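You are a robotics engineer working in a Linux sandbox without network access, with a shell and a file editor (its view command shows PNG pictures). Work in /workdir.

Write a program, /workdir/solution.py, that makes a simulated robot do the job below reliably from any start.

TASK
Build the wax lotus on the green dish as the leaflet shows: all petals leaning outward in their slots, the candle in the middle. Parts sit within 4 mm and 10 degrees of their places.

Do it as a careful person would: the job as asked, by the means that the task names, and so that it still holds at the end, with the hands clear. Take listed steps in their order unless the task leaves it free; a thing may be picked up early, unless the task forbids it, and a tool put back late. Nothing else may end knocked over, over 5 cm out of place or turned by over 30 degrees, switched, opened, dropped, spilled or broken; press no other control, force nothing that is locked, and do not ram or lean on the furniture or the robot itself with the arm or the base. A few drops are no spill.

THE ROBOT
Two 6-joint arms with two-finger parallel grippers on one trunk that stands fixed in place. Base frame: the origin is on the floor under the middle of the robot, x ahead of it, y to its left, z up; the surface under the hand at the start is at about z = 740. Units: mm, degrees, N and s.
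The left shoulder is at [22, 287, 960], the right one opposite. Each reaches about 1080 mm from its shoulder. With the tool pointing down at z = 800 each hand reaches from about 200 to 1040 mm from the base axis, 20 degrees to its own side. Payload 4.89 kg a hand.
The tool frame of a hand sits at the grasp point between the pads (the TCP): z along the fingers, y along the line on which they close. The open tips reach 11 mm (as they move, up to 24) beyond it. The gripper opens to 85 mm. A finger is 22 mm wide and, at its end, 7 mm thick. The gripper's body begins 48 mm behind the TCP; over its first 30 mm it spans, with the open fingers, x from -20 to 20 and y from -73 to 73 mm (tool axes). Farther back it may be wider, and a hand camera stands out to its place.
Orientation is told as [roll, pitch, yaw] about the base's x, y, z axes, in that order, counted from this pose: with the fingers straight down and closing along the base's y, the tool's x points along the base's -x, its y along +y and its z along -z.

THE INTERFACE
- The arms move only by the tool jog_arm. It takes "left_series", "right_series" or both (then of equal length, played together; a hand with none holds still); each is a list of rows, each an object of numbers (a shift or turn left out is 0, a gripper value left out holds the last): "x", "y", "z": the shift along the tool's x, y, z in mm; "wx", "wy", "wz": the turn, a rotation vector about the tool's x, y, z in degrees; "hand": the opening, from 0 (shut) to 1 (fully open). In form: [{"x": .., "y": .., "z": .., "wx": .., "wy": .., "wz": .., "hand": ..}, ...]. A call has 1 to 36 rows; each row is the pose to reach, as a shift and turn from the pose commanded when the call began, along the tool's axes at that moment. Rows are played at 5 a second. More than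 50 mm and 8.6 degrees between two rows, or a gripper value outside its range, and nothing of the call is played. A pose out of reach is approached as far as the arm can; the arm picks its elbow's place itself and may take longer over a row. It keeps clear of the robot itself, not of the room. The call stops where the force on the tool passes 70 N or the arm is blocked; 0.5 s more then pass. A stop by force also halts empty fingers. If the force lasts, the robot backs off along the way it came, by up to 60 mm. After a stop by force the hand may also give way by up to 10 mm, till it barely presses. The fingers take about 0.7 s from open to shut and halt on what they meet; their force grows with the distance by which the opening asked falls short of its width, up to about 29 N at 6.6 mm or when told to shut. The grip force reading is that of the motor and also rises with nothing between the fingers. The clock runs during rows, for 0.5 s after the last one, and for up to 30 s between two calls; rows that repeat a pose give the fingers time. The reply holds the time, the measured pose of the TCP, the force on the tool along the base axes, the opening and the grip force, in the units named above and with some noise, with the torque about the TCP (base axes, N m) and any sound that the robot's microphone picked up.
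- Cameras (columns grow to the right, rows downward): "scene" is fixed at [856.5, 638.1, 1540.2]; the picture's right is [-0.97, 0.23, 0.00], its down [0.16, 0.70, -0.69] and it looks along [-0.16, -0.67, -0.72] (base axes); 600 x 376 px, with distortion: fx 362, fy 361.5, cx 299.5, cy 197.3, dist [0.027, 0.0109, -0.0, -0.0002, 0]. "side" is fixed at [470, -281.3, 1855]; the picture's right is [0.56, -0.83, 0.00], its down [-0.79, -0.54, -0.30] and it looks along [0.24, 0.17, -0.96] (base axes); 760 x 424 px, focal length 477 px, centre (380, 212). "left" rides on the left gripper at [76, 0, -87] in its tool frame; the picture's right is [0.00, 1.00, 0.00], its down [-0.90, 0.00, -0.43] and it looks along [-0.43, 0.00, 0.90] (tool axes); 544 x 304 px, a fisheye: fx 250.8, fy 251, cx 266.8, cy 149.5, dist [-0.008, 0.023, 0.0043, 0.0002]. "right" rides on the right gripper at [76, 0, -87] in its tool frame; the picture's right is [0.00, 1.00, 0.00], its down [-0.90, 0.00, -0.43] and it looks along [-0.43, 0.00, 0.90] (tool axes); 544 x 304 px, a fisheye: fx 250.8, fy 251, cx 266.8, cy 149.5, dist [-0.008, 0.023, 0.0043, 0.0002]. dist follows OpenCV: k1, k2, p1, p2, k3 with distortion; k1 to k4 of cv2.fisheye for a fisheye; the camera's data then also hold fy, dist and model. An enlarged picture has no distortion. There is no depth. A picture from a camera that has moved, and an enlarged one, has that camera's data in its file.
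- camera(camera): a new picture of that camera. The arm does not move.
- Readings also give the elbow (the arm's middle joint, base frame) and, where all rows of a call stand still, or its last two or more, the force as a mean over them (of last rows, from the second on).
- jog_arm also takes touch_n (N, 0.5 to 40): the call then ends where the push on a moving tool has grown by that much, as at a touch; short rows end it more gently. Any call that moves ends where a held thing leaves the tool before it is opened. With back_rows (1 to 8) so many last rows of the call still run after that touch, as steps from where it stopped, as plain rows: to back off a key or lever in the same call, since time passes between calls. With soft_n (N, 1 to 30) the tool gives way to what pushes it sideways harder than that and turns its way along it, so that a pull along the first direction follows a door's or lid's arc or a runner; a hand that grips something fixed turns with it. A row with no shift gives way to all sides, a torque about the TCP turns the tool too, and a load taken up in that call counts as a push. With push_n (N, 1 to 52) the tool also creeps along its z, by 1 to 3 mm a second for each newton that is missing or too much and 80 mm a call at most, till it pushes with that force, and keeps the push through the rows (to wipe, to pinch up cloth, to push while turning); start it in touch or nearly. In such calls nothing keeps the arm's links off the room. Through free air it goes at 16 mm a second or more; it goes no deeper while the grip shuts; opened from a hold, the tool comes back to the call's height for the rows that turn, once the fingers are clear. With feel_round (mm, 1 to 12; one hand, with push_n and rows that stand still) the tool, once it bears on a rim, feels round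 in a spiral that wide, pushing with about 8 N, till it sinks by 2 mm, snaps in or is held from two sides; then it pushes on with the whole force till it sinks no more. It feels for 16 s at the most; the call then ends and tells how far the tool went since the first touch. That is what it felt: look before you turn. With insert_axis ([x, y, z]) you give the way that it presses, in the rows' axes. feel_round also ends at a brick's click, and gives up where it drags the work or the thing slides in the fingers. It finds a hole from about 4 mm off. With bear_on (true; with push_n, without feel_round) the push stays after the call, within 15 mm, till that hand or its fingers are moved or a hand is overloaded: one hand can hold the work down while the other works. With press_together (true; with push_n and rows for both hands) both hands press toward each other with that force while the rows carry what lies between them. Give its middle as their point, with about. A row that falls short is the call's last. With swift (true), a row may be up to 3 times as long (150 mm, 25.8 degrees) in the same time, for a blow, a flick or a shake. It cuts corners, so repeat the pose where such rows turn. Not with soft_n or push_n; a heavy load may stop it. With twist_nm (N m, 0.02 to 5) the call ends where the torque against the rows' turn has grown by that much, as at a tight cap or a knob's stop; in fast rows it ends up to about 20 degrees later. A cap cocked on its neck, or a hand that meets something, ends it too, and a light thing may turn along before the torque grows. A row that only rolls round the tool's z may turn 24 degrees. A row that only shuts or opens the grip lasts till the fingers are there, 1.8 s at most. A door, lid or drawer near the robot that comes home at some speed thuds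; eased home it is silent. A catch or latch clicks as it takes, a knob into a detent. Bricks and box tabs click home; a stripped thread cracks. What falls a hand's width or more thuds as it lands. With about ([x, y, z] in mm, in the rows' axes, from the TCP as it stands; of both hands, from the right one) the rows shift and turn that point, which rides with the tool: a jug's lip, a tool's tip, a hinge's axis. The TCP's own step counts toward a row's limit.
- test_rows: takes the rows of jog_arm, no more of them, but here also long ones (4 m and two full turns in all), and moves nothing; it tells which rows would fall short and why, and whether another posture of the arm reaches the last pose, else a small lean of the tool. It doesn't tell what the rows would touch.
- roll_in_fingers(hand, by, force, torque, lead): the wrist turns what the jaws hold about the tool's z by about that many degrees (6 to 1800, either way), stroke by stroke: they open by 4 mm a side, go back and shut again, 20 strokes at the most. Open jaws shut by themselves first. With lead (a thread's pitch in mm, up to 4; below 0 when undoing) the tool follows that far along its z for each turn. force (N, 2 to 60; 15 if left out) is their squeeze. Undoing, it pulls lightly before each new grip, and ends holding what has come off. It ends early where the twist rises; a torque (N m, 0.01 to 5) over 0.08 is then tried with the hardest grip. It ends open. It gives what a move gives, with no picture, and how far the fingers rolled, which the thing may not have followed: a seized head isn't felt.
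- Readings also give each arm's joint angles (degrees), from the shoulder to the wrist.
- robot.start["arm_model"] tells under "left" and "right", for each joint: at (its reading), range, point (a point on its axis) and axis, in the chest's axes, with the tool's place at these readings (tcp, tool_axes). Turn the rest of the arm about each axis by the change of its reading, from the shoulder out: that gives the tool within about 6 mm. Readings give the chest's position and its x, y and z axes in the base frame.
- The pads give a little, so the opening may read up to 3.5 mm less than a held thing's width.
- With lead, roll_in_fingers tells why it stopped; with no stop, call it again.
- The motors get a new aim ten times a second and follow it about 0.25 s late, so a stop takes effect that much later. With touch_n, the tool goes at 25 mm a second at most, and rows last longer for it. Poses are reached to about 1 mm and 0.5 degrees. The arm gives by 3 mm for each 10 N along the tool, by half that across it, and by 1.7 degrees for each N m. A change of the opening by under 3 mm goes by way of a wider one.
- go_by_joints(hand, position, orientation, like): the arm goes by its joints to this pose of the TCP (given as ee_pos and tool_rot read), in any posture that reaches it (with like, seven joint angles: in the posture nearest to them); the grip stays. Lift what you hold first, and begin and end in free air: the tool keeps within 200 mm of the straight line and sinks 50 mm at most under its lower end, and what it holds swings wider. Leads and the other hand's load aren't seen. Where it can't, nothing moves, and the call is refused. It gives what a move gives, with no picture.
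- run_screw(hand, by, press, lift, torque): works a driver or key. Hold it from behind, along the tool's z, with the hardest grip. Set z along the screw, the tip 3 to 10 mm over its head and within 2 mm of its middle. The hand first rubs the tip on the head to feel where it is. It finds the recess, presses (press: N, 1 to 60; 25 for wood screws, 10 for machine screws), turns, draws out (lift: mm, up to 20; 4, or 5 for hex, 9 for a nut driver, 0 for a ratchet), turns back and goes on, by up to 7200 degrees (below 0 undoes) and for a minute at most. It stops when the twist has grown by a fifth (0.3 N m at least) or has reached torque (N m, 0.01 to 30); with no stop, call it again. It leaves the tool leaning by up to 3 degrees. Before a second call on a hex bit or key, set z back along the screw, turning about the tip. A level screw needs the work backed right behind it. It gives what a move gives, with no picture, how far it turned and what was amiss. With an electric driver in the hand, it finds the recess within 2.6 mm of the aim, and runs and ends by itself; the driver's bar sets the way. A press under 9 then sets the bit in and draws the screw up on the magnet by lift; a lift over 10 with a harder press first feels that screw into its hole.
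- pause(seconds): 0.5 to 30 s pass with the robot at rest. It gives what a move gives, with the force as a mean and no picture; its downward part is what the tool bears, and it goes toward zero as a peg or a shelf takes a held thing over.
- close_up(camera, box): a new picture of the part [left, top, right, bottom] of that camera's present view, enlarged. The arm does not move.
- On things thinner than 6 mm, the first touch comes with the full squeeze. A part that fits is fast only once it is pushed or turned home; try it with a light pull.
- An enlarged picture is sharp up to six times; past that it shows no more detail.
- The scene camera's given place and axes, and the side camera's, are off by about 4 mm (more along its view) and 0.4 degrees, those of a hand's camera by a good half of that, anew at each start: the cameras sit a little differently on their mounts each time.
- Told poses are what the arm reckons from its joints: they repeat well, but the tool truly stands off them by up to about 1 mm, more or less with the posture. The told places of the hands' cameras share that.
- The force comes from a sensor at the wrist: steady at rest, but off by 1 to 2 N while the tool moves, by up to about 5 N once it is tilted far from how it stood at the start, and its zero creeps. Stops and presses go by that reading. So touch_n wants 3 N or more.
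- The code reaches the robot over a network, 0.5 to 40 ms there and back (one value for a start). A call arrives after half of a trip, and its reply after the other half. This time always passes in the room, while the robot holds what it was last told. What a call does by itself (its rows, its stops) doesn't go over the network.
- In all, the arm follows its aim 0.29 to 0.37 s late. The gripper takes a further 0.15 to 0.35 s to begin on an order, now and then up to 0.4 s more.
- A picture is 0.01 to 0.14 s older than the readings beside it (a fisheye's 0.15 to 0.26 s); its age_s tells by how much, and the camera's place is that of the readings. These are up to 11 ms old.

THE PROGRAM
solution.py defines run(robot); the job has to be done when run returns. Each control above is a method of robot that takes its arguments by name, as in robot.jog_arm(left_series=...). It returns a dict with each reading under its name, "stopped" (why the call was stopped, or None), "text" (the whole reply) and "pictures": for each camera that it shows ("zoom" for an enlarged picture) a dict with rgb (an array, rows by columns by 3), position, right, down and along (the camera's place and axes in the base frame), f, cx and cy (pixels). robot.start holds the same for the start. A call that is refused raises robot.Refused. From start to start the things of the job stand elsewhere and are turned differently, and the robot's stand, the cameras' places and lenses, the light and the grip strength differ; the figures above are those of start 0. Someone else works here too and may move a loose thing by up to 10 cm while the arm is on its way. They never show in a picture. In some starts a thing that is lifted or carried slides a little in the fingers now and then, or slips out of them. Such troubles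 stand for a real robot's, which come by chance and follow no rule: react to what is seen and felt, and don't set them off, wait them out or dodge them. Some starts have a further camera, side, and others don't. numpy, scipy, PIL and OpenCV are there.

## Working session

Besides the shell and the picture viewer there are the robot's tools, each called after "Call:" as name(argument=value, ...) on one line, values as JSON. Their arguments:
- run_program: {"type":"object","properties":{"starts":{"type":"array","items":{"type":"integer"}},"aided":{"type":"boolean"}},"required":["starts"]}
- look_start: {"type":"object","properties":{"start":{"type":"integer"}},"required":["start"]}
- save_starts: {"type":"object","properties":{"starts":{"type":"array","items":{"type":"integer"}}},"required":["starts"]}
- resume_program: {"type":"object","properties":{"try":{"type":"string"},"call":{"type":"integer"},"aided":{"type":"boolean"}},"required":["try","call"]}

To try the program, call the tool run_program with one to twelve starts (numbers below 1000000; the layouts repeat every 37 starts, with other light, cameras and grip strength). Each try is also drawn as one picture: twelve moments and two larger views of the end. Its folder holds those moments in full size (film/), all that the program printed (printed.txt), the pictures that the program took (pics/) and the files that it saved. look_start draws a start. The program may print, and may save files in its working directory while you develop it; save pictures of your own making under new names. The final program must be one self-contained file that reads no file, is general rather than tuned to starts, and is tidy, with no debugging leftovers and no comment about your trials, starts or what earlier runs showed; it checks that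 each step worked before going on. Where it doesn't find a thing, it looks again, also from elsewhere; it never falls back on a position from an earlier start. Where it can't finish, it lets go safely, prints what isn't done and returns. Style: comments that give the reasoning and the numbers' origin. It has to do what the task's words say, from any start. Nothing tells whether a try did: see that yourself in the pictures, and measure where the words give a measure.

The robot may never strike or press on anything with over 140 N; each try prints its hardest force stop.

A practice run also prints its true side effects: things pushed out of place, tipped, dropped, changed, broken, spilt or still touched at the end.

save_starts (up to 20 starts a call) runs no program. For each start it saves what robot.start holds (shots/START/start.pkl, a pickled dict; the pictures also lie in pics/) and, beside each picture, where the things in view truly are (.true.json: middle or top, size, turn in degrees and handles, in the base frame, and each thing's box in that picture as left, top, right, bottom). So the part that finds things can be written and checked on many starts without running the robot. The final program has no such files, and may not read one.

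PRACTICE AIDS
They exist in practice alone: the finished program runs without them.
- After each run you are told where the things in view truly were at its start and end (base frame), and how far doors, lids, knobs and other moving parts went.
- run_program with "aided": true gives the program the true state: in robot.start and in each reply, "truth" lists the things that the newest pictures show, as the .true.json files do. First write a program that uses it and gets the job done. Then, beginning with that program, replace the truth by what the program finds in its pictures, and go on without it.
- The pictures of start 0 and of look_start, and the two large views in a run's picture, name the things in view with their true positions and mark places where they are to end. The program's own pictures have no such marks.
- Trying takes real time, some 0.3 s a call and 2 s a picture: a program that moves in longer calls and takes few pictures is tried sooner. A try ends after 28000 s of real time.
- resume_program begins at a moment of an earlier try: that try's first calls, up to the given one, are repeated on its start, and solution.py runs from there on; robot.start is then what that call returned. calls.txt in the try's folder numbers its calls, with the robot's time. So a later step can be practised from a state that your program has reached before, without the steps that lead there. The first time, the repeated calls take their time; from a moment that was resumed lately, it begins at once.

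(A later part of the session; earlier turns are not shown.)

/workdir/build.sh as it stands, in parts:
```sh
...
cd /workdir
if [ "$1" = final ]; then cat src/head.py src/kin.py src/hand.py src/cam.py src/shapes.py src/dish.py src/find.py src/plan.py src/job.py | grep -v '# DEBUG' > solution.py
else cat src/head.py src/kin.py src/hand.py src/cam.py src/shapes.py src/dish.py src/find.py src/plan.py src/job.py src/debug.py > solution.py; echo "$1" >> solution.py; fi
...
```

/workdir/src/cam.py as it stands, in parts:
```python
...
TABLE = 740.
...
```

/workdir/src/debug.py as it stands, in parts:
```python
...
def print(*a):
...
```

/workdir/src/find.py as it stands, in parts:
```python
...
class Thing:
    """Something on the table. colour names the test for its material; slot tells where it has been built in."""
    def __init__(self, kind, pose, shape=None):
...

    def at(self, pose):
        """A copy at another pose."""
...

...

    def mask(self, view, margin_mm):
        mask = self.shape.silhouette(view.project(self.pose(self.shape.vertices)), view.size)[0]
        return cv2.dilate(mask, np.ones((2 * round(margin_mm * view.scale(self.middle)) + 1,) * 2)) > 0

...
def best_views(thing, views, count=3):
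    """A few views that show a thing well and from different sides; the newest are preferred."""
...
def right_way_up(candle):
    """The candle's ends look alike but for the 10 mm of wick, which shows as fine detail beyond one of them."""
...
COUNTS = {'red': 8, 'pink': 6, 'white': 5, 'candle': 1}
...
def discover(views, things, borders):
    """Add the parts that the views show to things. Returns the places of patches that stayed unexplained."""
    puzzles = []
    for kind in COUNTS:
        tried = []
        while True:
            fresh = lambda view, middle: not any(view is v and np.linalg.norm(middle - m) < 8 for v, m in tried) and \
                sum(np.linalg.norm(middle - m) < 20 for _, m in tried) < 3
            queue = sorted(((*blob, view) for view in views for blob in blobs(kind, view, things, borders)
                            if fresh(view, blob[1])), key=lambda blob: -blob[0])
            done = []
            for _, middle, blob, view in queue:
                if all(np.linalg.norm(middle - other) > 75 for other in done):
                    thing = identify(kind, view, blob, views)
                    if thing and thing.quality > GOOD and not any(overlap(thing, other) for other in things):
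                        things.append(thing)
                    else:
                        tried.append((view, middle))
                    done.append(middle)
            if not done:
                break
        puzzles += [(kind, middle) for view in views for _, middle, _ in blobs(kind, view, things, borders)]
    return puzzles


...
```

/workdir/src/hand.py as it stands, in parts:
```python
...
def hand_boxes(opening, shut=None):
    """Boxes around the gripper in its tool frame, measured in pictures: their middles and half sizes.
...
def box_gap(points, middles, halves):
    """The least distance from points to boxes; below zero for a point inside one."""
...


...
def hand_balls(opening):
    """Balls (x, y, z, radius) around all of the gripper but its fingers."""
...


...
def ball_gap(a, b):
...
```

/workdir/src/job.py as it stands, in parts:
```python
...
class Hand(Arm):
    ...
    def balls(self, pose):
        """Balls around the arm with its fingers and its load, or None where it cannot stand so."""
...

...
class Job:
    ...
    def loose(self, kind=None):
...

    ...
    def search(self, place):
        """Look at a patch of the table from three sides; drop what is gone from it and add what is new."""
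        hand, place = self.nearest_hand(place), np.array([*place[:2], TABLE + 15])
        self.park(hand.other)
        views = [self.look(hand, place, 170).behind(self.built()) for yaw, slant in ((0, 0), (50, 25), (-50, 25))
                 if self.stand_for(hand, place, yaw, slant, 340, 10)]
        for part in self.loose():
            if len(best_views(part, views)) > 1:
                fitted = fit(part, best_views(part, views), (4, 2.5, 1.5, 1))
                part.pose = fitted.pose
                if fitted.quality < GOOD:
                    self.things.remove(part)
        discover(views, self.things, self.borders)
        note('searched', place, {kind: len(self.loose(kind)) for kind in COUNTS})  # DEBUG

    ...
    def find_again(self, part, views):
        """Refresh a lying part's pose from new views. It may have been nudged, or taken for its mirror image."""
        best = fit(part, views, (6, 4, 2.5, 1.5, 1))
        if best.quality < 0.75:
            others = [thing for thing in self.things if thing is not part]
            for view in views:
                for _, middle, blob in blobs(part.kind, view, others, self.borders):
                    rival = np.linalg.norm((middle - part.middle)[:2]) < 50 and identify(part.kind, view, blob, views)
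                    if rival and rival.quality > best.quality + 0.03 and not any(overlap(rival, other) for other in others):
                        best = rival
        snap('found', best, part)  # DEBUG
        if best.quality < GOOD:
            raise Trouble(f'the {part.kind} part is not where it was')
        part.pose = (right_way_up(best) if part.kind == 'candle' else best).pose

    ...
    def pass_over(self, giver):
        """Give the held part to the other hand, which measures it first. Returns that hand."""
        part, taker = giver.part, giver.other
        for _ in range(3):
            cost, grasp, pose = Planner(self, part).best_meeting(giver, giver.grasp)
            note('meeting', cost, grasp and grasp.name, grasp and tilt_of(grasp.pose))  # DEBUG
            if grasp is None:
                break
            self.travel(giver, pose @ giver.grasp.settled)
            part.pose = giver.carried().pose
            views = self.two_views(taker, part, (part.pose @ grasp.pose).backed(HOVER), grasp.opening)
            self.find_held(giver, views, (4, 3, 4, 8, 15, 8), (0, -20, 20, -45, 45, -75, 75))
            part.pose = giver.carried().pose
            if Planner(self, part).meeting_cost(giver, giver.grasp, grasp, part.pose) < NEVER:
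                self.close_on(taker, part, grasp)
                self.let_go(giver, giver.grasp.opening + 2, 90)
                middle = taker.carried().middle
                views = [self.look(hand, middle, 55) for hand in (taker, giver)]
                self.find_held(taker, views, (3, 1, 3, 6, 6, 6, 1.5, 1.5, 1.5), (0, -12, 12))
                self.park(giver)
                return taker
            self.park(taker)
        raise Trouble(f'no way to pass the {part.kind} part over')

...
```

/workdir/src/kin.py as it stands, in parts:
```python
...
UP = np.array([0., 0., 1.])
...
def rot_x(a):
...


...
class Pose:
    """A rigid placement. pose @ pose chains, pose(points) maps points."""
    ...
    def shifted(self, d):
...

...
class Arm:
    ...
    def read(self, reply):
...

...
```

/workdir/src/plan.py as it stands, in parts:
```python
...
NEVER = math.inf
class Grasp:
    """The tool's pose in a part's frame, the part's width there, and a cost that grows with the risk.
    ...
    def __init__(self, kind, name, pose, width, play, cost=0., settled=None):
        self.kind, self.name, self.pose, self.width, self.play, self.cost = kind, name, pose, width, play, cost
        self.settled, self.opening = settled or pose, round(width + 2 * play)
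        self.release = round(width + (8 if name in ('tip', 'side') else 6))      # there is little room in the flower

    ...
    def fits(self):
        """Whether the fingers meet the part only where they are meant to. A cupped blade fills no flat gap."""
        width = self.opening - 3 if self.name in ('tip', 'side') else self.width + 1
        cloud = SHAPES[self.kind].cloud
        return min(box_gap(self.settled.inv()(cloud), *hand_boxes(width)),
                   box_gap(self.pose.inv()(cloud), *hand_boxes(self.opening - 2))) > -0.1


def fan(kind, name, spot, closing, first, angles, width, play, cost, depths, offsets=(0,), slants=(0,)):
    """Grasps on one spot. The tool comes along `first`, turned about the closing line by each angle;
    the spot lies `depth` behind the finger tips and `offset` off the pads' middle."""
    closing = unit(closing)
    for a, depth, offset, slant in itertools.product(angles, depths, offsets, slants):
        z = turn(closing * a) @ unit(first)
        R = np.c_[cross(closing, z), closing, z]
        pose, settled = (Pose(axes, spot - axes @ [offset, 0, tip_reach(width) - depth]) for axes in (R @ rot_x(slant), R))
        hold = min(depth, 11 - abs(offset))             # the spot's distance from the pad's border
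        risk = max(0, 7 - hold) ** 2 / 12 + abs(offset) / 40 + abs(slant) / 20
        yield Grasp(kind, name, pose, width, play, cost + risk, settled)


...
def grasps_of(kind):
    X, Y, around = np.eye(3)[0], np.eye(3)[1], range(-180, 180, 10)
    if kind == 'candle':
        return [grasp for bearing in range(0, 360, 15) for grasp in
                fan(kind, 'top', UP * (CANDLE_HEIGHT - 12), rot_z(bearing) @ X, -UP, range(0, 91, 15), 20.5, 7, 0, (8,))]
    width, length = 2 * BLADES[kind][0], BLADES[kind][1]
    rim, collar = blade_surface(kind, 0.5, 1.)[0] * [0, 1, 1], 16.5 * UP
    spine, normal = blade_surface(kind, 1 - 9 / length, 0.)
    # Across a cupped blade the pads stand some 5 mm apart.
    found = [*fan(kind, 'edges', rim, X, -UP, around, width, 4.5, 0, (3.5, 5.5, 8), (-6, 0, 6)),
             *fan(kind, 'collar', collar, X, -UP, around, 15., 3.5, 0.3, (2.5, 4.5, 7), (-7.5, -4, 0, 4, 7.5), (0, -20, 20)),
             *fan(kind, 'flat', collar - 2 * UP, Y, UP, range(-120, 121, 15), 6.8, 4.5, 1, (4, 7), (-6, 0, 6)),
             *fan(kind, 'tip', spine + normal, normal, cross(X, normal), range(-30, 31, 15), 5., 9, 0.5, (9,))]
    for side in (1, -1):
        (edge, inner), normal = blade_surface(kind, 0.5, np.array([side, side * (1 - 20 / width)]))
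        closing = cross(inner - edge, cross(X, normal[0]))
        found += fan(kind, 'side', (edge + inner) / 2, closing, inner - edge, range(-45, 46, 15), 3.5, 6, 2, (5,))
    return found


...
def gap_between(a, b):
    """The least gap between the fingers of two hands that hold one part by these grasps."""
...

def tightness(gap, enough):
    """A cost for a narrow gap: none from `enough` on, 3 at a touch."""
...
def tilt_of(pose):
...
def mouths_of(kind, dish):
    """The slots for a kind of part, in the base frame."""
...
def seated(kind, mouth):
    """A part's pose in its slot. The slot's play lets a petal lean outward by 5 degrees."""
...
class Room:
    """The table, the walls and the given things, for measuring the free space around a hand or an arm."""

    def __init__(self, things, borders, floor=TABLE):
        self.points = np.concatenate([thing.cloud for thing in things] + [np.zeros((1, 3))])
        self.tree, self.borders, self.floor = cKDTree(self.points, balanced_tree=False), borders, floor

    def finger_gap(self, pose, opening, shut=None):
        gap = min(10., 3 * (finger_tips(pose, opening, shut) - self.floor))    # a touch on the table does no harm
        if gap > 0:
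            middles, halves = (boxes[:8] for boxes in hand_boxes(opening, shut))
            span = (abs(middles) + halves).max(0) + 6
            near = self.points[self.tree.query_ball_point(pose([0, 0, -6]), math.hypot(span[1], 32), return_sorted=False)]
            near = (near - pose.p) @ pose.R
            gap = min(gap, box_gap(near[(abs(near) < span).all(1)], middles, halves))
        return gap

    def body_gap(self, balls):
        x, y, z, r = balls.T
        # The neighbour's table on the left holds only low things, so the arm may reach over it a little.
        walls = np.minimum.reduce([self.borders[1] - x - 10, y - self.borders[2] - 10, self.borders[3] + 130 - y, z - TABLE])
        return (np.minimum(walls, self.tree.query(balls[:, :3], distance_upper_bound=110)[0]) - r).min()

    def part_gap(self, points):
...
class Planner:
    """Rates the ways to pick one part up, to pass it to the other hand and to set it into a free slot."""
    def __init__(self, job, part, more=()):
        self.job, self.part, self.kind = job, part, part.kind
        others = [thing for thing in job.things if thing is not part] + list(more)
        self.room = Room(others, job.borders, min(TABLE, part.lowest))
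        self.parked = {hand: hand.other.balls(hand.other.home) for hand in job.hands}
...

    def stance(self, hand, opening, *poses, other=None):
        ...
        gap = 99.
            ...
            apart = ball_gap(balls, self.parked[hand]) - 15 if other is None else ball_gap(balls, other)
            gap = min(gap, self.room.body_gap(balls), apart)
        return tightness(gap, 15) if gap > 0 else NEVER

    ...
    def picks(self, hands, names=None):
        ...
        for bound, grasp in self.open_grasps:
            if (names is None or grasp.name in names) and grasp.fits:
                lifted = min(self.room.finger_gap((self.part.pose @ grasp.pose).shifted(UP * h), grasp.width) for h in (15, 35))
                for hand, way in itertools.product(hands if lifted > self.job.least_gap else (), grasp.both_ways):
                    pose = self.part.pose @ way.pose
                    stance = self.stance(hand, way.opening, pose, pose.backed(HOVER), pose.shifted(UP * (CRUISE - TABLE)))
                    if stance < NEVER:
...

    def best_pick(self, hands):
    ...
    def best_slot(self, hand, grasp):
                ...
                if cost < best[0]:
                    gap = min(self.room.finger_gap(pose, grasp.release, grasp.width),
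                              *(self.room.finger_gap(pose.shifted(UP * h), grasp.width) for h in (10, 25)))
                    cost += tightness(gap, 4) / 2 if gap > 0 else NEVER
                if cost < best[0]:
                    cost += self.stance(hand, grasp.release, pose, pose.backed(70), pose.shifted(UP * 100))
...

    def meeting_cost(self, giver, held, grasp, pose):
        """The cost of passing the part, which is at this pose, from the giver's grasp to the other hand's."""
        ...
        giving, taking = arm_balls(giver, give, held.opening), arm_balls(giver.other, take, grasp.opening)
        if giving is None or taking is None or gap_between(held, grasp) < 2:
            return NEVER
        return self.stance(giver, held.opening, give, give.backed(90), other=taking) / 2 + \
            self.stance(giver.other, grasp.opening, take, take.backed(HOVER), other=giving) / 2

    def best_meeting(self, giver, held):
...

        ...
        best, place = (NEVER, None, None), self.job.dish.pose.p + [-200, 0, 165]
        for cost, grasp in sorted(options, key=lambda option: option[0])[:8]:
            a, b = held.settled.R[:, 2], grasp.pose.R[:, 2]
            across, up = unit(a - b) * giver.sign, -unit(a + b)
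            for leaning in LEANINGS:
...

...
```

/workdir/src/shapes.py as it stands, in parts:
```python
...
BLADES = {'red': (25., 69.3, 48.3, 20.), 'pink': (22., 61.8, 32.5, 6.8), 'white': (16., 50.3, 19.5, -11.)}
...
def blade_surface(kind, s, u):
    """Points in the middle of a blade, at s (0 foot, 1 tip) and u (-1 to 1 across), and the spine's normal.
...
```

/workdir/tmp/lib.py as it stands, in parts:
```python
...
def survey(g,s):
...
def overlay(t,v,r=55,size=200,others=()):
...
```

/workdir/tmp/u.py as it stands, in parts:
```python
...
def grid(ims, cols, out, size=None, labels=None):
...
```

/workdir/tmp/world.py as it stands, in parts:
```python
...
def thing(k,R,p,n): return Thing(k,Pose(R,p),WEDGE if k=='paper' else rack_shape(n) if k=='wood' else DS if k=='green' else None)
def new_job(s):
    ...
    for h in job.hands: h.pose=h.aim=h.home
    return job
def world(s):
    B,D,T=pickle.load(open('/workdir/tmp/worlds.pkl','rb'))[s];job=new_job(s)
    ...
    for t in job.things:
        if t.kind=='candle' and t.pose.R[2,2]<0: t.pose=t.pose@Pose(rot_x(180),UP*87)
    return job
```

```bash
cd /workdir; cat > tmp/t.py <<'E'
from world import *
D=Pose(p=[700,0,740]);placed=[Thing('green',D,DS)]
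for kind in ('red','pink'):
    S=mouths_of(kind,D);ring=[Thing(kind,seated(kind,s)) for s in S];O=Room(placed+ring[1:],[0,2000,-900,900])
    rim=blade_surface(kind,.5,1.)[0]*[0,1,1];w=2*BLADES[kind][0];print(kind,rim)
    for th in range(-50,51,10):
        row=[]
        for d in (3.5,5.5,8):
            for off in (-7,-4,0,4):
                x=next(fan(kind,'edges',rim,[1,0,0],-UP,[th],w,4,0,[d],[off]));T=S[0].shifted(-11.4*UP)@x.pose
                row.append('%4.1f/%4.1f'%(min(O.finger_gap(T.shifted(UP*h),w) for h in (0,4,8,14,25)),O.finger_gap(T,w+4,w)))
            row.append('|')
        print('%4d'%th,*row)
    print(x.pose.R)
    placed+=ring
E
timeout 200 python tmp/t.py | cut -c1-450
```

```text
red [ 0.  24.3 45. ]
 -50  4.2/ 3.0  4.2/ 3.0  4.2/ 3.0  4.2/ 3.0 |  3.0/ 1.4  3.0/ 1.4  3.0/ 1.4  3.0/ 1.4 |  1.5/ 0.2  1.5/ 0.0  1.5/ 0.0  1.5/ 0.0 |
 -40  4.1/ 2.8  4.1/ 2.8  4.1/ 2.8  4.1/ 2.8 |  2.9/ 1.4  2.8/ 1.3  2.8/ 1.3  2.8/ 1.3 |  1.7/ 0.8  1.4/ 0.0  1.4/ 0.0  1.4/ 0.0 |
 -30  4.0/ 2.6  3.9/ 2.5  3.9/ 2.5  3.9/ 2.5 |  2.9/ 1.5  2.6/ 1.3  2.6/ 1.3  2.6/ 1.3 |  2.2/ 1.3  1.1/-0.3  1.1/-0.3  1.1/-0.3 |
 -20  3.9/ 2.5  3.7/ 2.2  3.7/ 2.2  3.7/ 2.2 |  3.0/ 1.6  2.2/ 1.1  2.2/ 1.1  2.2/ 1.1 |  2.4/ 1.3  0.5/-0.6  0.5/-0.6  0.5/-0.6 |
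 -10  3.8/ 2.3  3.3/ 2.0  3.3/ 2.0  3.3/ 2.0 |  3.1/ 1.8  1.8/ 0.6  1.8/ 0.6  1.8/ 0.6 |  2.9/ 1.5  0.9/-0.2  0.2/-0.6  0.2/-0.6 |
   0  3.7/ 2.2  2.8/ 1.7  2.8/ 1.7  2.8/ 1.7 |  3.3/ 1.9  1.5/ 0.0  1.3/ 0.0  1.3/ 0.0 |  3.3/ 1.9  1.4/ 0.0 -0.2/-1.3 -0.2/-1.3 |
  10  3.6/ 2.0  2.2/ 1.3  2.2/ 1.3  2.2/ 1.3 |  3.4/ 1.9  1.5/ 0.0  0.3/-0.4  0.3/-0.4 |  3.4/ 1.9  1.5/ 0.0 -0.6/-1.8 -1.1/-1.8 |
  20  3.6/ 1.9  1.7/ 0.6  1.2/ 0.6  1.2/ 0.6 |  3.5/ 1.9  1.5/ 0.0 -0.3/-0.8 -0.3/-0.8 |  3.5/ 1.9  1.5/ 0.0 -0.3/-1.8 -1.2/-2.7 |
  30  3.5/ 1.8  1.5/ 0.0  0.3/ 0.0  0.3/ 0.0 |  3.5/ 1.8  1.5/ 0.0 -0.2/-1.8 -1.2/-1.8 |  3.5/ 1.8  1.5/ 0.0 -0.2/-1.8 -1.2/-3.2 |
  40  3.4/ 1.7  1.5/ 0.0 -0.4/-0.9 -1.1/-1.1 |  3.4/ 1.7  1.5/ 0.0 -0.4/-1.8 -1.2/-3.1 |  3.4/ 1.7  1.5/ 0.0 -0.4/-1.8 -1.2/-3.2 |
  50  3.2/ 1.6  1.4/ 0.0 -0.7/-1.8 -1.4/-2.5 |  3.2/ 1.6  1.4/ 0.0 -0.7/-1.8 -1.4/-3.2 |  3.2/ 1.6  1.4/ 0.0 -0.7/-1.8 -1.4/-3.2 |
[[ 0.   1.   0. ]
 [ 0.6  0.   0.8]
 [ 0.8  0.  -0.6]]
pink [ 0.  12.4 47.3]
 -50  4.7/ 3.9  3.8/ 2.6  3.8/ 2.5  3.8/ 2.5 |  3.5/ 2.4  2.3/ 1.2  2.3/ 1.2  2.3/ 1.2 |  2.0/ 1.9  0.9/-0.5  0.9/-0.6  0.9/-0.6 |
 -40  4.6/ 3.8  3.2/ 2.1  3.2/ 1.9  3.2/ 1.9 |  3.6/ 2.5  1.9/ 0.5  1.9/ 0.5  1.9/ 0.5 |  2.1/ 1.9  0.4/ 0.0  0.4/-0.6  0.4/-0.6 |
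 -30  4.4/ 3.6  2.7/ 1.8  2.6/ 1.5  2.6/ 1.5 |  3.8/ 2.6  1.6/ 0.6  1.5/ 0.0  1.5/ 0.0 |  2.4/ 2.1  0.4/ 0.3  0.3/-0.6  0.3/-0.6 |
 -20  4.3/ 3.4  2.3/ 1.1  2.2/ 0.9  2.2/ 0.9 |  4.0/ 2.9  1.6/ 0.7  1.4/-0.3  1.4/-0.3 |  2.9/ 2.4  0.9/ 0.6  0.3/-1.2  0.3/-1.2 |
 -10  4.2/ 3.3  1.9/ 0.7  1.7/ 0.1  1.7/ 0.1 |  4.1/ 3.0  1.4/ 0.7  0.5/-0.6  0.5/-0.6 |  3.5/ 3.0  1.1/ 0.5 -0.4/-1.7 -0.4/-1.7 |
   0  4.1/ 3.1  1.7/ 0.5  1.4/ 0.0  1.4/ 0.0 |  4.1/ 3.1  1.5/ 0.5  0.3/-0.6  0.3/-0.6 |  4.1/ 3.1  1.5/ 0.5 -0.9/-1.7 -0.9/-1.7 |
  10  3.8/ 3.0  1.6/ 0.3  0.6/-0.6  0.6/-0.6 |  3.8/ 3.0  1.6/ 0.3 -0.1/-1.5 -0.1/-1.5 |  3.8/ 3.0  1.6/ 0.3 -1.1/-1.7 -1.2/-2.6 |
  20  3.5/ 2.5  1.5/ 0.0  0.3/-0.6  0.3/-0.6 |  3.5/ 2.5  1.5/ 0.0 -0.9/-1.7 -0.9/-1.7 |  3.5/ 2.5  1.5/ 0.0 -0.9/-1.7 -1.9/-3.2 |
  30  3.1/ 2.0  1.3/-0.0 -0.4/-1.4 -0.4/-1.4 |  3.1/ 2.0  1.3/-0.0 -0.9/-1.7 -1.2/-2.4 |  3.1/ 2.0  1.3/-0.0 -0.9/-1.7 -2.2/-3.2 |
  40  2.6/ 1.5  0.9/-0.6 -1.0/-1.7 -1.2/-1.7 |  2.6/ 1.5  0.9/-0.6 -1.0/-1.7 -2.2/-3.2 |  2.6/ 1.5  0.9/-0.6 -1.0/-1.7 -2.2/-3.2 |
  50  2.2/ 1.0  0.4/-0.6 -1.2/-2.1 -2.1/-2.6 |  2.2/ 1.0  0.4/-0.6 -1.2/-2.1 -2.5/-3.4 |  2.2/ 1.0  0.4/-0.6 -1.2/-2.1 -2.5/-3.4 |
[[ 0.   1.   0. ]
 [ 0.6  0.   0.8]
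 [ 0.8  0.  -0.6]]
```

```bash
cd /workdir; python - <<'E'
p='src/plan.py'; s=open(p).read()
s=s.replace("round(width + (8 if name in ('tip', 'side') else 6))      # there is little room in the flower","round(width + (4.4 if name == 'edges' else 8))      # there is little room in the flower")
s=s.replace('''        self.tree, self.borders, self.floor = cKDTree(self.points, balanced_tree=False), borders, floor
''','''        self.tree, self.coarse = (cKDTree(points, balanced_tree=False) for points in (self.points, self.points[::7]))
        self.borders, self.floor = borders, floor
''')
s=s.replace("self.tree.query(balls[:, :3], distance_upper_bound=110)[0]) - r).min()","self.coarse.query(balls[:, :3], distance_upper_bound=95)[0] - 1) - r).min()")
s=s.replace('''                    gap = min(self.room.finger_gap(pose, grasp.release, grasp.width),
                              *(self.room.finger_gap(pose.shifted(UP * h), grasp.width) for h in (10, 25)))
                    cost += tightness(gap, 4) / 2 if gap > 0 else NEVER
''','''                    # The neighbours have play in their slots, so an opening finger may push them a little.
                    gap = min(self.room.finger_gap(pose, grasp.release, grasp.width) + 1.5,
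                              *(self.room.finger_gap(pose.shifted(UP * h), grasp.width) for h in (8, 20)))
                    cost += tightness(gap, 4) if gap > -0.3 else NEVER
''')
s=s.replace("        if giving is None or taking is None or gap_between(held, grasp) < 2:\n            return NEVER\n","        if giving is None or taking is None or ball_gap(giving, taking) < 0:\n            return NEVER\n")
s=s.replace('''                    and grasp.fits:
                cost = grasp.cost + ((between - 100) / 35) ** 2 + tightness(gap_between(held, grasp) - 2, 6)
''','''                    and grasp.fits and (gap := gap_between(held, grasp)) > 3:
                cost = grasp.cost + ((between - 100) / 35) ** 2 + tightness(gap - 2, 6)
''')
s=s.replace('''        for cost, grasp in sorted(options, key=lambda option: option[0])[:8]:
            a, b = held.settled.R[:, 2], grasp.pose.R[:, 2]
''','''        # The two hands' bodies stand the same way to each other however the part is turned.
        body = lambda grasp: np.c_[grasp.settled(hand_balls(grasp.opening)[:, :3]), hand_balls(grasp.opening)[:, 3]]
        options = [(cost, grasp) for cost, grasp in options if ball_gap(body(held), body(grasp)) > 1]
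        for cost, grasp in sorted(options, key=lambda option: option[0])[:5]:
            a, b = held.settled.R[:, 2], grasp.pose.R[:, 2]
''')
open(p,'w').write(s)
p='src/job.py'; s=open(p).read()
s=s.replace("            if Planner(self, part).meeting_cost(giver, giver.grasp, grasp, part.pose) < NEVER:","            if gap_between(giver.grasp, grasp) > 1 and Planner(self, part).meeting_cost(giver, giver.grasp, grasp, part.pose) < NEVER:")
open(p,'w').write(s)
E
(timeout 280 python -u tmp/simplan.py 0 1 3 6 7 > tmp/a.txt 2>&1 &  timeout 280 python -u tmp/simplan.py 9 11 14 16 17 19 > tmp/b.txt 2>&1; wait); cat tmp/a.txt tmp/b.txt
```

```text
0 54 [aside w collar 1.6 (0s)]|[aside w edges 0.3 (0s)]|rL edges 3.1/0.3|rR edges 1.0/0.3|rL edges 0.1/0.0|rR edges 1.6/0.6|rL edges 1.5/0.6|rL collar>edges 7.2/0.7 (3s)|rL edges 3.2/2.1|[aside r edges 0.6 (6s)]|rL edges 3.1/2.2|pL edges 1.9/0.7|pR edges 2.8/2.1|pR edges 2.2/1.3|pR collar>edges 6.3/0.1 (3s)|pR edges>tip 4.2/1.2 (4s)|pR edges 3.6/1.0|wR collar>edges 5.0/0.1|wR edges 3.4/0.8|wR edges>tip 5.2/0.1|wR edges>tip 4.1/0.1|wL edges>tip 4.1/0.1|cR top 0.0/0.0
1 75 [aside w edges 1.2 (0s)]|rL edges 0.9/0.3|rR edges 1.1/0.3 (8s)|rL edges 0.9/0.3 (6s)|rL edges 0.2/0.1 (6s)|rL edges 3.1/2.5 (4s)|rL edges 1.2/0.3 (4s)|rL edges 1.6/0.6 (4s)|[aside r side 2.5 (4s)]|rR edges 2.4/1.6|pR edges 1.9/1.3|pR collar>edges 6.1/0.7|pL edges 3.2/1.9|pR edges>tip 4.4/1.2 (3s)|pR edges>tip 4.9/1.2|pR collar>edges 5.1/0.1 (5s)|wR edges 2.9/1.3|wR edges>tip 6.1/0.1 (3s)|wR collar>tip 6.9/0.1|wL edges>tip 4.1/0.1|STUCK [(array([ 899.2, -322.3,  743.9]), array([-0.4, -0.9,  0.2]))]
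3 34 [aside p edges 0.4 (0s)]|[aside w edges 1.5 (0s)]|[aside w collar 3.8 (0s)]|rL edges 1.0/0.3|rL edges 0.6/0.3|rL edges 0.9/0.3|rR edges 1.3/0.3|rL edges 0.8/0.3|rL edges 0.8/0.3|rL edges 4.6/3.9 (3s)|[aside r edges 0.1 (3s)]|rR edges 1.7/1.0|pL edges 1.6/0.7|pR edges 1.7/0.7|pR edges 2.0/1.3|pR collar>edges 6.0/0.1|pR edges 3.5/1.0|pR edges>tip 4.2/1.2 (3s)|wR edges 4.0/1.3|wR edges>tip 4.6/0.3|wL edges>tip 4.1/0.1|STUCK [(array([ 912.3, -187.6,  746.9]), array([-0.1, -1. ,  0.2])), (array([ 916.1, -316.8,  743.7]), array([ 0.1, -1. ,  0.2]))]
6 97 rR edges 1.3/0.7|rL edges 2.8/0.7 (4s)|rL edges 0.1/0.0 (3s)|rL edges 0.9/0.3 (4s)|rL edges 3.7/2.3 (3s)|rL edges 1.5/0.6|rL collar>edges 5.6/0.7 (5s)|[aside w collar 7.1 (2s)]|[aside r side 3.4 (2s)]|rL edges 2.3/1.0|pR edges>tip 4.3/1.2 (3s)|pR edges 3.0/1.7|pR edges 4.0/3.3|pL edges>tip 4.3/1.2 (4s)|pR edges 7.5/4.1 (3s)|pL edges>tip 7.3/1.2 (5s)|wR collar>edges 4.6/0.3|wR edges>tip 4.2/0.1|wR edges>tip 5.0/0.1|wL edges>tip 4.1/0.1 (6s)|[aside w collar 3.8 (3s)]|wR edges>tip 4.6/0.1 (6s)|cL top 0.4/0.2
9 51 [aside p collar 1.6 (0s)]|[aside c top 0.0 (0s)]|rL edges 1.4/0.7|rL edges 0.1/0.0|rR edges 0.9/0.3 (3s)|rL edges 2.0/1.0 (3s)|rL edges 3.4/2.5|rL edges 1.9/0.6 (3s)|rL edges 1.9/1.0|[aside r side 2.4 (2s)]|rR edges 3.8/1.6|pR collar>edges 6.4/0.7|pR edges>tip 4.4/1.2 (4s)|pR edges 2.2/0.9|pR edges>tip 4.8/1.2 (4s)|pL edges>tip 4.5/1.4 (3s)|STUCK [(array([ 714. , -255.1,  759.2]), array([-0.4, -0.8,  0.4]))]
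11 131 [aside c top 0.0 (0s)]|[aside w edges 1.2 (0s)]|[aside w edges 2.2 (0s)]|rR edges 3.4/1.3|rL edges 1.0/0.3|rL edges 0.1/0.0|rL edges 0.9/0.3|rL collar>edges 7.5/0.7 (3s)|rL edges 1.8/0.6|rL collar>edges 7.8/0.7 (3s)|[aside r collar 7.1 (1s)]|rL edges 2.9/2.3|pR edges 2.2/0.7|pR edges 1.8/0.7|pR collar>edges 7.1/0.1 (3s)|pR edges>tip 4.3/1.2|pR edges 3.9/1.0|[aside p edges 0.4 (6s)]|[aside p edges 0.0 (4s)]|[aside p edges 0.0 (4s)]|[aside p edges 0.0 (4s)]|[aside p edges 0.0 (4s)]|[aside p edges 0.0 (4s)]|[aside p edges 0.0 (4s)]|[aside p edges 0.0 (4s)]|[aside p edges 0.0 (4s)]|[aside p edges 0.0 (4s)]|[aside p edges 0.0 (4s)]|[aside p edges 0.0 (4s)]|[aside p edges 0.0 (4s)]|[aside p edges 0.0 (4s)]|[aside p edges 0.0 (4s)]|[aside p edges 0.0 (4s)]|[aside p edges 0.0 (4s)]|[aside p edges 0.0 (4s)]|[aside p edges 0.0 (4s)]|[aside p edges 0.0 (4s)]|[aside p edges 0.0 (4s)]|[aside p edges 0.0 (4s)]|[aside p edges 0.0 (4s)]
14 28 [aside p edges 0.1 (0s)]|rR edges 0.9/0.3|rR edges 0.8/0.3|rL edges 0.5/0.1|rR edges 0.8/0.3|rL edges 2.9/2.3|rL edges 1.7/0.6|rL edges 1.7/0.6|[aside r collar 4.6 (1s)]|rL edges 4.1/3.6|pR edges 2.2/1.3|pR collar>edges 5.9/0.7|pR collar>edges 6.8/0.3|pL edges>tip 4.2/1.2|pR edges>tip 4.4/1.2|STUCK [(array([ 562. , -275.8,  760.1]), array([ 0.5, -0.8,  0.4]))]
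16 55 rL edges 1.8/1.3|rR edges 0.4/0.1|rL edges 0.7/0.3|rR edges 0.8/0.3|rL collar>edges 7.3/0.7 (3s)|rL edges 1.1/0.3|rL edges 1.6/0.6|rL collar>edges 6.4/0.7 (4s)|pR edges 1.8/0.7|pR collar>edges 4.6/0.3 (4s)|pR edges>tip 4.7/1.2 (3s)|pR edges 3.9/3.3|pR edges>tip 4.4/1.4|[aside p collar 6.9 (1s)]|pR collar>edges 7.9/0.4 (3s)|wR collar>edges 4.6/0.3|wR edges>tip 5.0/0.3|wR collar>tip 5.9/0.1|wR edges>tip 5.1/0.3|STUCK [(array([ 750.1, -302.7,  743.1]), array([ 0. , -1. ,  0.2]))]
17 12 [aside p collar 2.6 (0s)]|[aside w collar 3.7 (0s)]|rL edges 0.1/0.0|rL edges 0.8/0.3|rL edges 0.9/0.3|rL edges 1.0/0.3|rL edges 1.7/0.6|rL edges 1.7/1.0|rL edges 3.1/2.6|STUCK [(array([887.9, 247.7, 758. ]), array([-0.3, -0.5,  0.8]))]
```

```bash
cd /workdir; cat tmp/b.txt | tail -1 | cut -c1-100; cat > tmp/t.py <<'E'
from world import *
import collections
ims=[];lab=[]
for s in (0,1,3,6,7,9,11,14,16,17,19):
    job=world(s);V=None
    for part in job.loose():
        P=Planner(job,part);c,h,gr=P.best_pick(job.hands)
        if c>4.5:
            alone=copy.copy(job);alone.things=[t for t in job.things if t.kind not in COUNTS or t is part]
            c2,h2,g2=Planner(alone,part).best_pick(job.hands)
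            alone.least_gap=-3;P3=Planner(alone,part);c3,h3,g3=P3.best_pick(job.hands)
            print(len(ims),s,part.kind,part.middle,part.pose.R[2]*10,'low %.1f'%(part.lowest-740),'c %.1f'%c,gr and gr.name,'alone %.1f'%c2,g2 and g2.name,'loose %.1f'%c3,g3 and (g3.name,round(P3.room.finger_gap(part.pose@g3.pose,g3.opening,g3.width),1)),len(P.open_grasps),collections.Counter(x.name for _,x in P.open_grasps if x.fits).most_common())
            V=V or survey(g,s)[0];v=best_views(part,V,1)[0];ims.append(overlay(part,v,75,210));lab.append(f'{len(lab)} s{s} {c2:.1f}')
grid(ims,7,'tmp/o.png',labels=lab)
E
timeout 400 python tmp/t.py | cut -c1-250
```

```text
17 12 [aside p collar 2.6 (0s)]|[aside w collar 3.7 (0s)]|rL edges 0.1/0.0|rL edges 0.8/0.3|rL edges
0 1 white [ 899.2 -322.3  743.9] [-3.7 -9.1  1.8] low -2.4 c inf None alone inf None loose 9.4 ('collar', np.float64(-2.4)) 0 []
1 3 white [ 912.3 -187.6  746.9] [-0.7 -9.9  1.5] low 2.4 c inf None alone inf None loose 6.1 ('collar', np.float64(-0.4)) 13 [('collar', 4)]
2 3 white [ 916.1 -316.8  743.7] [ 0.5 -9.8  2. ] low -1.7 c inf None alone inf None loose 3.8 ('edges', np.float64(-0.3)) 0 []
3 6 white [909.5  72.7 746.8] [-1.4 -9.7  2.1] low 0.7 c 4.7 collar alone 4.4 edges loose 4.4 ('edges', np.float64(1.0)) 40 [('edges', 9), ('collar', 6)]
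4 7 white [ 890.7 -173.9  750.8] [-1.8 -8.8  4.4] low -3.1 c inf None alone inf None loose 6.6 ('collar', np.float64(-0.2)) 7 [('collar', 2)]
5 7 white [ 910.1 -263.4  741.8] [-0.5 -9.8  1.9] low -3.2 c inf None alone inf None loose 5.0 ('collar', np.float64(-0.3)) 0 []
6 7 white [ 971.  -322.   742.1] [-0.5 -9.8  2. ] low -3.1 c inf None alone inf None loose inf None 44 [('edges', 21), ('collar', 4)]
7 9 pink [ 714.  -255.1  759.2] [-4.5 -8.   3.9] low 10.5 c 5.3 side alone 5.3 side loose 5.2 ('edges', np.float64(-0.6)) 6 [('side', 6)]
8 9 white [ 857.  -248.9  745.9] [-6.2 -7.7  1.1] low -2.9 c 7.1 collar alone 7.1 collar loose 7.1 ('collar', 0.7) 12 [('side', 3), ('collar', 2)]
9 9 white [ 610.1 -129.   742.9] [-0.6 -9.8  1.8] low -1.5 c inf None alone 1.1 edges loose 1.1 ('edges', np.float64(6.1)) 0 []
10 9 white [ 612.7 -159.4  742.5] [-0.2 -9.8  2. ] low -2.4 c inf None alone 0.3 edges loose 0.3 ('edges', np.float64(4.4)) 0 []
11 11 red [909.7 194.2 750.3] [-5.3 -6.1  5.9] low -2.3 c 6.1 collar alone 6.1 collar loose 6.1 ('collar', 0.7) 78 [('collar', 11)]
12 11 white [ 782.  -129.8  744.3] [ 0.3 -9.9  1.6] low 0.1 c 5.7 collar alone 1.2 edges loose 1.2 ('edges', 4.2) 15 [('collar', 4)]
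13 11 white [ 905.8 -124.   744.3] [-0.6 -9.8  2. ] low -1.0 c inf None alone inf None loose 6.4 ('edges', np.float64(-1.6)) 20 [('collar', 4)]
14 14 red [787.5 261.1 756.5] [-4.9 -4.7  7.3] low -2.3 c 4.6 collar alone 4.6 collar loose 4.6 ('collar', 0.6) 13 [('collar', 8)]
15 14 pink [ 562.  -275.8  760.1] [ 5.2 -7.7  3.6] low 10.2 c inf None alone inf None loose 8.0 ('edges', np.float64(-2.3)) 4 []
16 14 white [ 794.9 -175.9  748.6] [ 5.2  8.6 -0.2] low -2.4 c inf None alone inf None loose 6.8 ('collar', np.float64(-0.7)) 0 []
17 16 pink [ 599.9 -329.3  753.3] [ 0.7 -7.9  6.1] low -1.5 c 6.9 collar alone 6.9 collar loose 5.0 ('collar', -0.4) 5 [('collar', 3)]
18 16 white [ 750.1 -302.7  743.1] [ 0.4 -9.8  2. ] low -2.0 c inf None alone inf None loose 5.4 ('edges', np.float64(-0.7)) 0 []
19 17 red [887.9 247.7 758. ] [-2.9 -5.3  8. ] low -0.9 c inf None alone inf None loose 4.9 ('edges', np.float64(-0.3)) 0 []
20 17 pink [ 800.1 -354.   747.9] [ 4.7 -7.8  4.1] low -1.8 c inf None alone inf None loose 8.0 ('collar', np.float64(-1.6)) 2 [('collar', 1)]
21 17 white [ 729.3 -416.5  742.9] [ 0.2 -9.8  2. ] low -2.3 c inf None alone inf None loose inf None 63 [('edges', 33), ('collar', 6)]
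22 17 white [ 859.7 -119.9  752.7] [-0.6 -9.6  2.8] low 4.7 c 5.4 collar alone 5.4 collar loose 5.4 ('collar', 1.3) 9 [('collar', 3)]
23 17 white [925.2  34.9 743.2] [ 0.3 -9.8  1.7] low -0.9 c inf None alone inf None loose 5.7 ('edges', -0.6) 26 [('collar', 5), ('edges', 2)]
24 17 white [ 899.7 -160.5  753.8] [ 2.1 -8.6  4.7] low -1.3 c inf None alone inf None loose 7.4 ('edges', np.float64(-2.0)) 0 []
25 19 pink [ 677.4 -433.2  754.5] [ 5.4 -8.1  2.1] low -0.0 c 6.0 collar alone 6.0 collar loose 6.0 ('collar', 1.0) 54 [('collar', 9)]
26 19 white [ 866.8 -435.6  744.8] [-0.5 -9.8  1.9] low -0.1 c inf None alone inf None loose 4.0 ('edges', np.float64(-0.2)) 0 []
27 19 white [ 964.8 -336.   742.4] [-0.6 -9.8  2.1] low -3.3 c inf None alone inf None loose inf None 23 [('collar', 5)]
```

View /workdir/tmp/o.png

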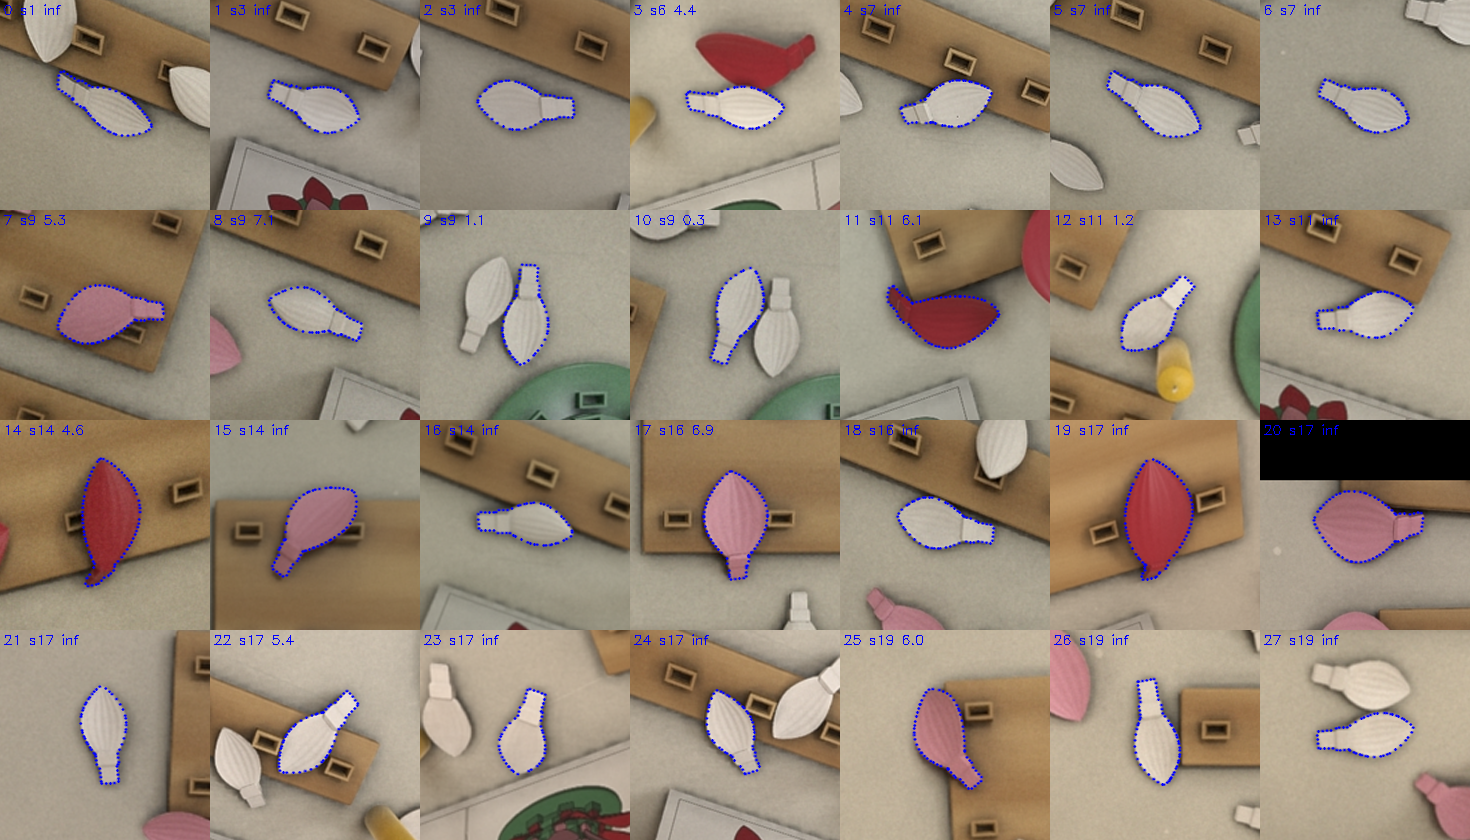

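```bash
cd /workdir; python - <<'E'
p='src/plan.py'; s=open(p).read()
s=s.replace('''    def __init__(self, things, borders, floor=TABLE):''','''    def __init__(self, things, borders):''')
s=s.replace("        self.borders, self.floor = borders, floor\n","        self.borders = borders\n").replace("- self.floor))","- TABLE))")
s=s.replace("Room(others, job.borders, min(TABLE, part.lowest))","Room(others, job.borders)")
s=s.replace('''    def body_gap(self, balls):
''','''    def hand_gap(self, pose, opening):
        """The gap around the gripper's body, by its boxes; they fit more closely than its balls."""
        middles, halves = (boxes[8:] for boxes in hand_boxes(opening))
        near = self.coarse.data[self.coarse.query_ball_point(pose([0, 0, -100]), 125, return_sorted=False)]
        lowest = (middles @ pose.R[2] - halves @ abs(pose.R[2])).min() + pose.p[2]
        return min(lowest - TABLE, box_gap((near - pose.p) @ pose.R, middles, halves) - 1)

    def body_gap(self, balls, first=0):
        """The gap from balls to the walls and, for those from `first` on, to the table and the things."""
''')
s=s.replace('''        walls = np.minimum.reduce([self.borders[1] - x - 10, y - self.borders[2] - 10, self.borders[3] + 130 - y, z - TABLE])
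        return (np.minimum(walls, self.coarse.query(balls[:, :3], distance_upper_bound=95)[0] - 1) - r).min()
''','''        walls = np.minimum.reduce([self.borders[1] - x, y - self.borders[2], self.borders[3] + 130 - y]) - r
        things = np.minimum(z[first:] - TABLE, self.coarse.query(balls[first:, :3], distance_upper_bound=95)[0] - 1)
        return min(walls.min(), (things - r[first:]).min())
''')
s=s.replace('''            gap = min(gap, self.room.body_gap(balls), apart)
''','''            around = self.room.body_gap(balls)
            if around < 15:
                around = min(self.room.body_gap(balls, len(hand_balls(opening))), self.room.hand_gap(pose, opening))
            gap = min(gap, around, apart)
''')
s=s.replace('''def fan(kind, name, spot, closing, first, angles, width, play, cost, depths, offsets=(0,), slants=(0,)):''','''def fan(kind, name, spot, closing, first, angles, width, plays, cost, depths, offsets=(0,), slants=(0,)):''')
s=s.replace('''        yield Grasp(kind, name, pose, width, play, cost + risk, settled)
''','''        for play in plays:
            yield Grasp(kind, name, pose, width, play, cost + risk + max(0, 3.5 - play) / 2, settled)
''')
s=s.replace("20.5, 7, 0, (8,))]","20.5, (7, 3), 0, (8,))]").replace("around, width, 4.5, 0,","around, width, (4.5, 2), 0,").replace("around, 15., 3.5, 0.3,","around, 15., (3.5, 1.5), 0.3,").replace("6.8, 4.5, 1,","6.8, (4.5, 2), 1,").replace("5., 9, 0.5,","5., (9,), 0.5,").replace("3.5, 6, 2, (5,))","3.5, (6,), 2, (5,))")
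s=s.replace("*hand_boxes(self.opening - 2))) > -0.1","*hand_boxes(self.opening - 1))) > -0.1")
open(p,'w').write(s)
p='src/find.py'; s=open(p).read()
s=s.replace('''    def mask(self''','''    def on_table(self):
        """Its pose, raised if the fit has let it sink into the table."""
        return self.pose.shifted(UP * max(0, TABLE - self.lowest))

    def mask(self''')
s=s.replace('''                        things.append(thing)
''','''                        things.append(thing.at(thing.on_table()))
''')
open(p,'w').write(s)
p='src/job.py'; s=open(p).read()
s=s.replace("                part.pose = fitted.pose\n","                part.pose = fitted.on_table()\n").replace("(right_way_up(best) if part.kind == 'candle' else best).pose","(right_way_up(best) if part.kind == 'candle' else best).on_table()")
open(p,'w').write(s)
p='tmp/world.py'; s=open(p).read()
s=s.replace("    return job\n",'    return job\n').replace("t.pose@Pose(rot_x(180),UP*87)\n","t.pose@Pose(rot_x(180),UP*87)\n        if t.kind in COUNTS: t.pose=t.on_table()\n")
open(p,'w').write(s)
E
cat > tmp/hard.py <<'E'
from world import *
import collections
ims=[];lab=[]
for s in (0,1,3,6,7,9,11,14,16,17,19):
    job=world(s);V=None
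    for part in job.loose():
        P=Planner(job,part);c,h,gr=P.best_pick(job.hands)
        if c>5.5:
            alone=copy.copy(job);alone.things=[t for t in job.things if t.kind not in COUNTS or t is part]
            P2=Planner(alone,part);c2,h2,g2=P2.best_pick(job.hands)
            print(len(ims),s,part.kind,part.middle,'c %.1f'%c,gr and gr.name,'alone %.1f'%c2,g2 and (g2.name,g2.play,round(tilt_of(part.pose@g2.pose)),round(float(P2.room.finger_gap(part.pose@g2.pose,g2.opening,g2.width)),1)),collections.Counter(x.name for _,x in P2.open_grasps if x.fits).most_common(),np.round(job.borders[1:3]))
            V=V or survey(g,s)[0];v=best_views(part,V,1)[0];ims.append(overlay(part,v,75,210));lab.append(f'{len(lab)} s{s} {c2:.1f}')
grid(ims,7,'tmp/o.png',labels=lab)
E
timeout 500 python tmp/hard.py | cut -c1-250
```

```text
0 1 white [ 899.2 -322.3  746.3] c inf None alone inf None [] [1147. -646.]
1 3 white [ 912.3 -187.6  746.9] c 6.3 collar alone 6.3 ('collar', 1.5, 10, 1.8) [('collar', 14)] [1148. -643.]
2 7 white [ 890.7 -173.9  753.9] c inf None alone inf None [('collar', 8)] [1145. -594.]
3 7 white [ 910.1 -263.4  745. ] c inf None alone inf None [('collar', 2)] [1145. -594.]
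4 7 white [ 971.  -322.   745.1] c inf None alone inf None [('edges', 42), ('collar', 8)] [1145. -594.]
5 9 white [ 610.1 -129.   744.5] c inf None alone 1.1 ('edges', 4.5, 3, 6.1) [('edges', 23), ('collar', 8)] [1096. -646.]
6 9 white [ 612.7 -159.4  745. ] c inf None alone 0.3 ('edges', 4.5, 2, 4.4) [('edges', 52), ('collar', 12)] [1096. -646.]
7 11 white [ 782.  -129.8  744.3] c 7.2 collar alone 1.2 ('edges', 4.5, 2, 4.2) [('edges', 30), ('collar', 10)] [1147. -592.]
8 11 white [ 905.8 -124.   745.3] c inf None alone inf None [('collar', 8)] [1147. -592.]
9 14 pink [ 562.  -275.8  760.1] c inf None alone inf None [] [1043. -596.]
10 14 white [ 794.9 -175.9  751. ] c inf None alone inf None [] [1043. -596.]
11 16 white [ 750.1 -302.7  745.2] c inf None alone inf None [] [ 997. -644.]
12 17 red [887.9 247.7 758.9] c inf None alone inf None [('collar', 2)] [1147. -594.]
13 17 pink [ 800.1 -354.   749.7] c inf None alone inf None [('collar', 4)] [1147. -594.]
14 17 white [ 899.7 -160.5  755.1] c inf None alone inf None [('collar', 7)] [1147. -594.]
15 19 white [ 866.8 -435.6  744.9] c inf None alone inf None [] [1146. -646.]
16 19 white [ 964.8 -336.   745.7] c inf None alone inf None [('edges', 56), ('collar', 10)] [1146. -646.]
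```

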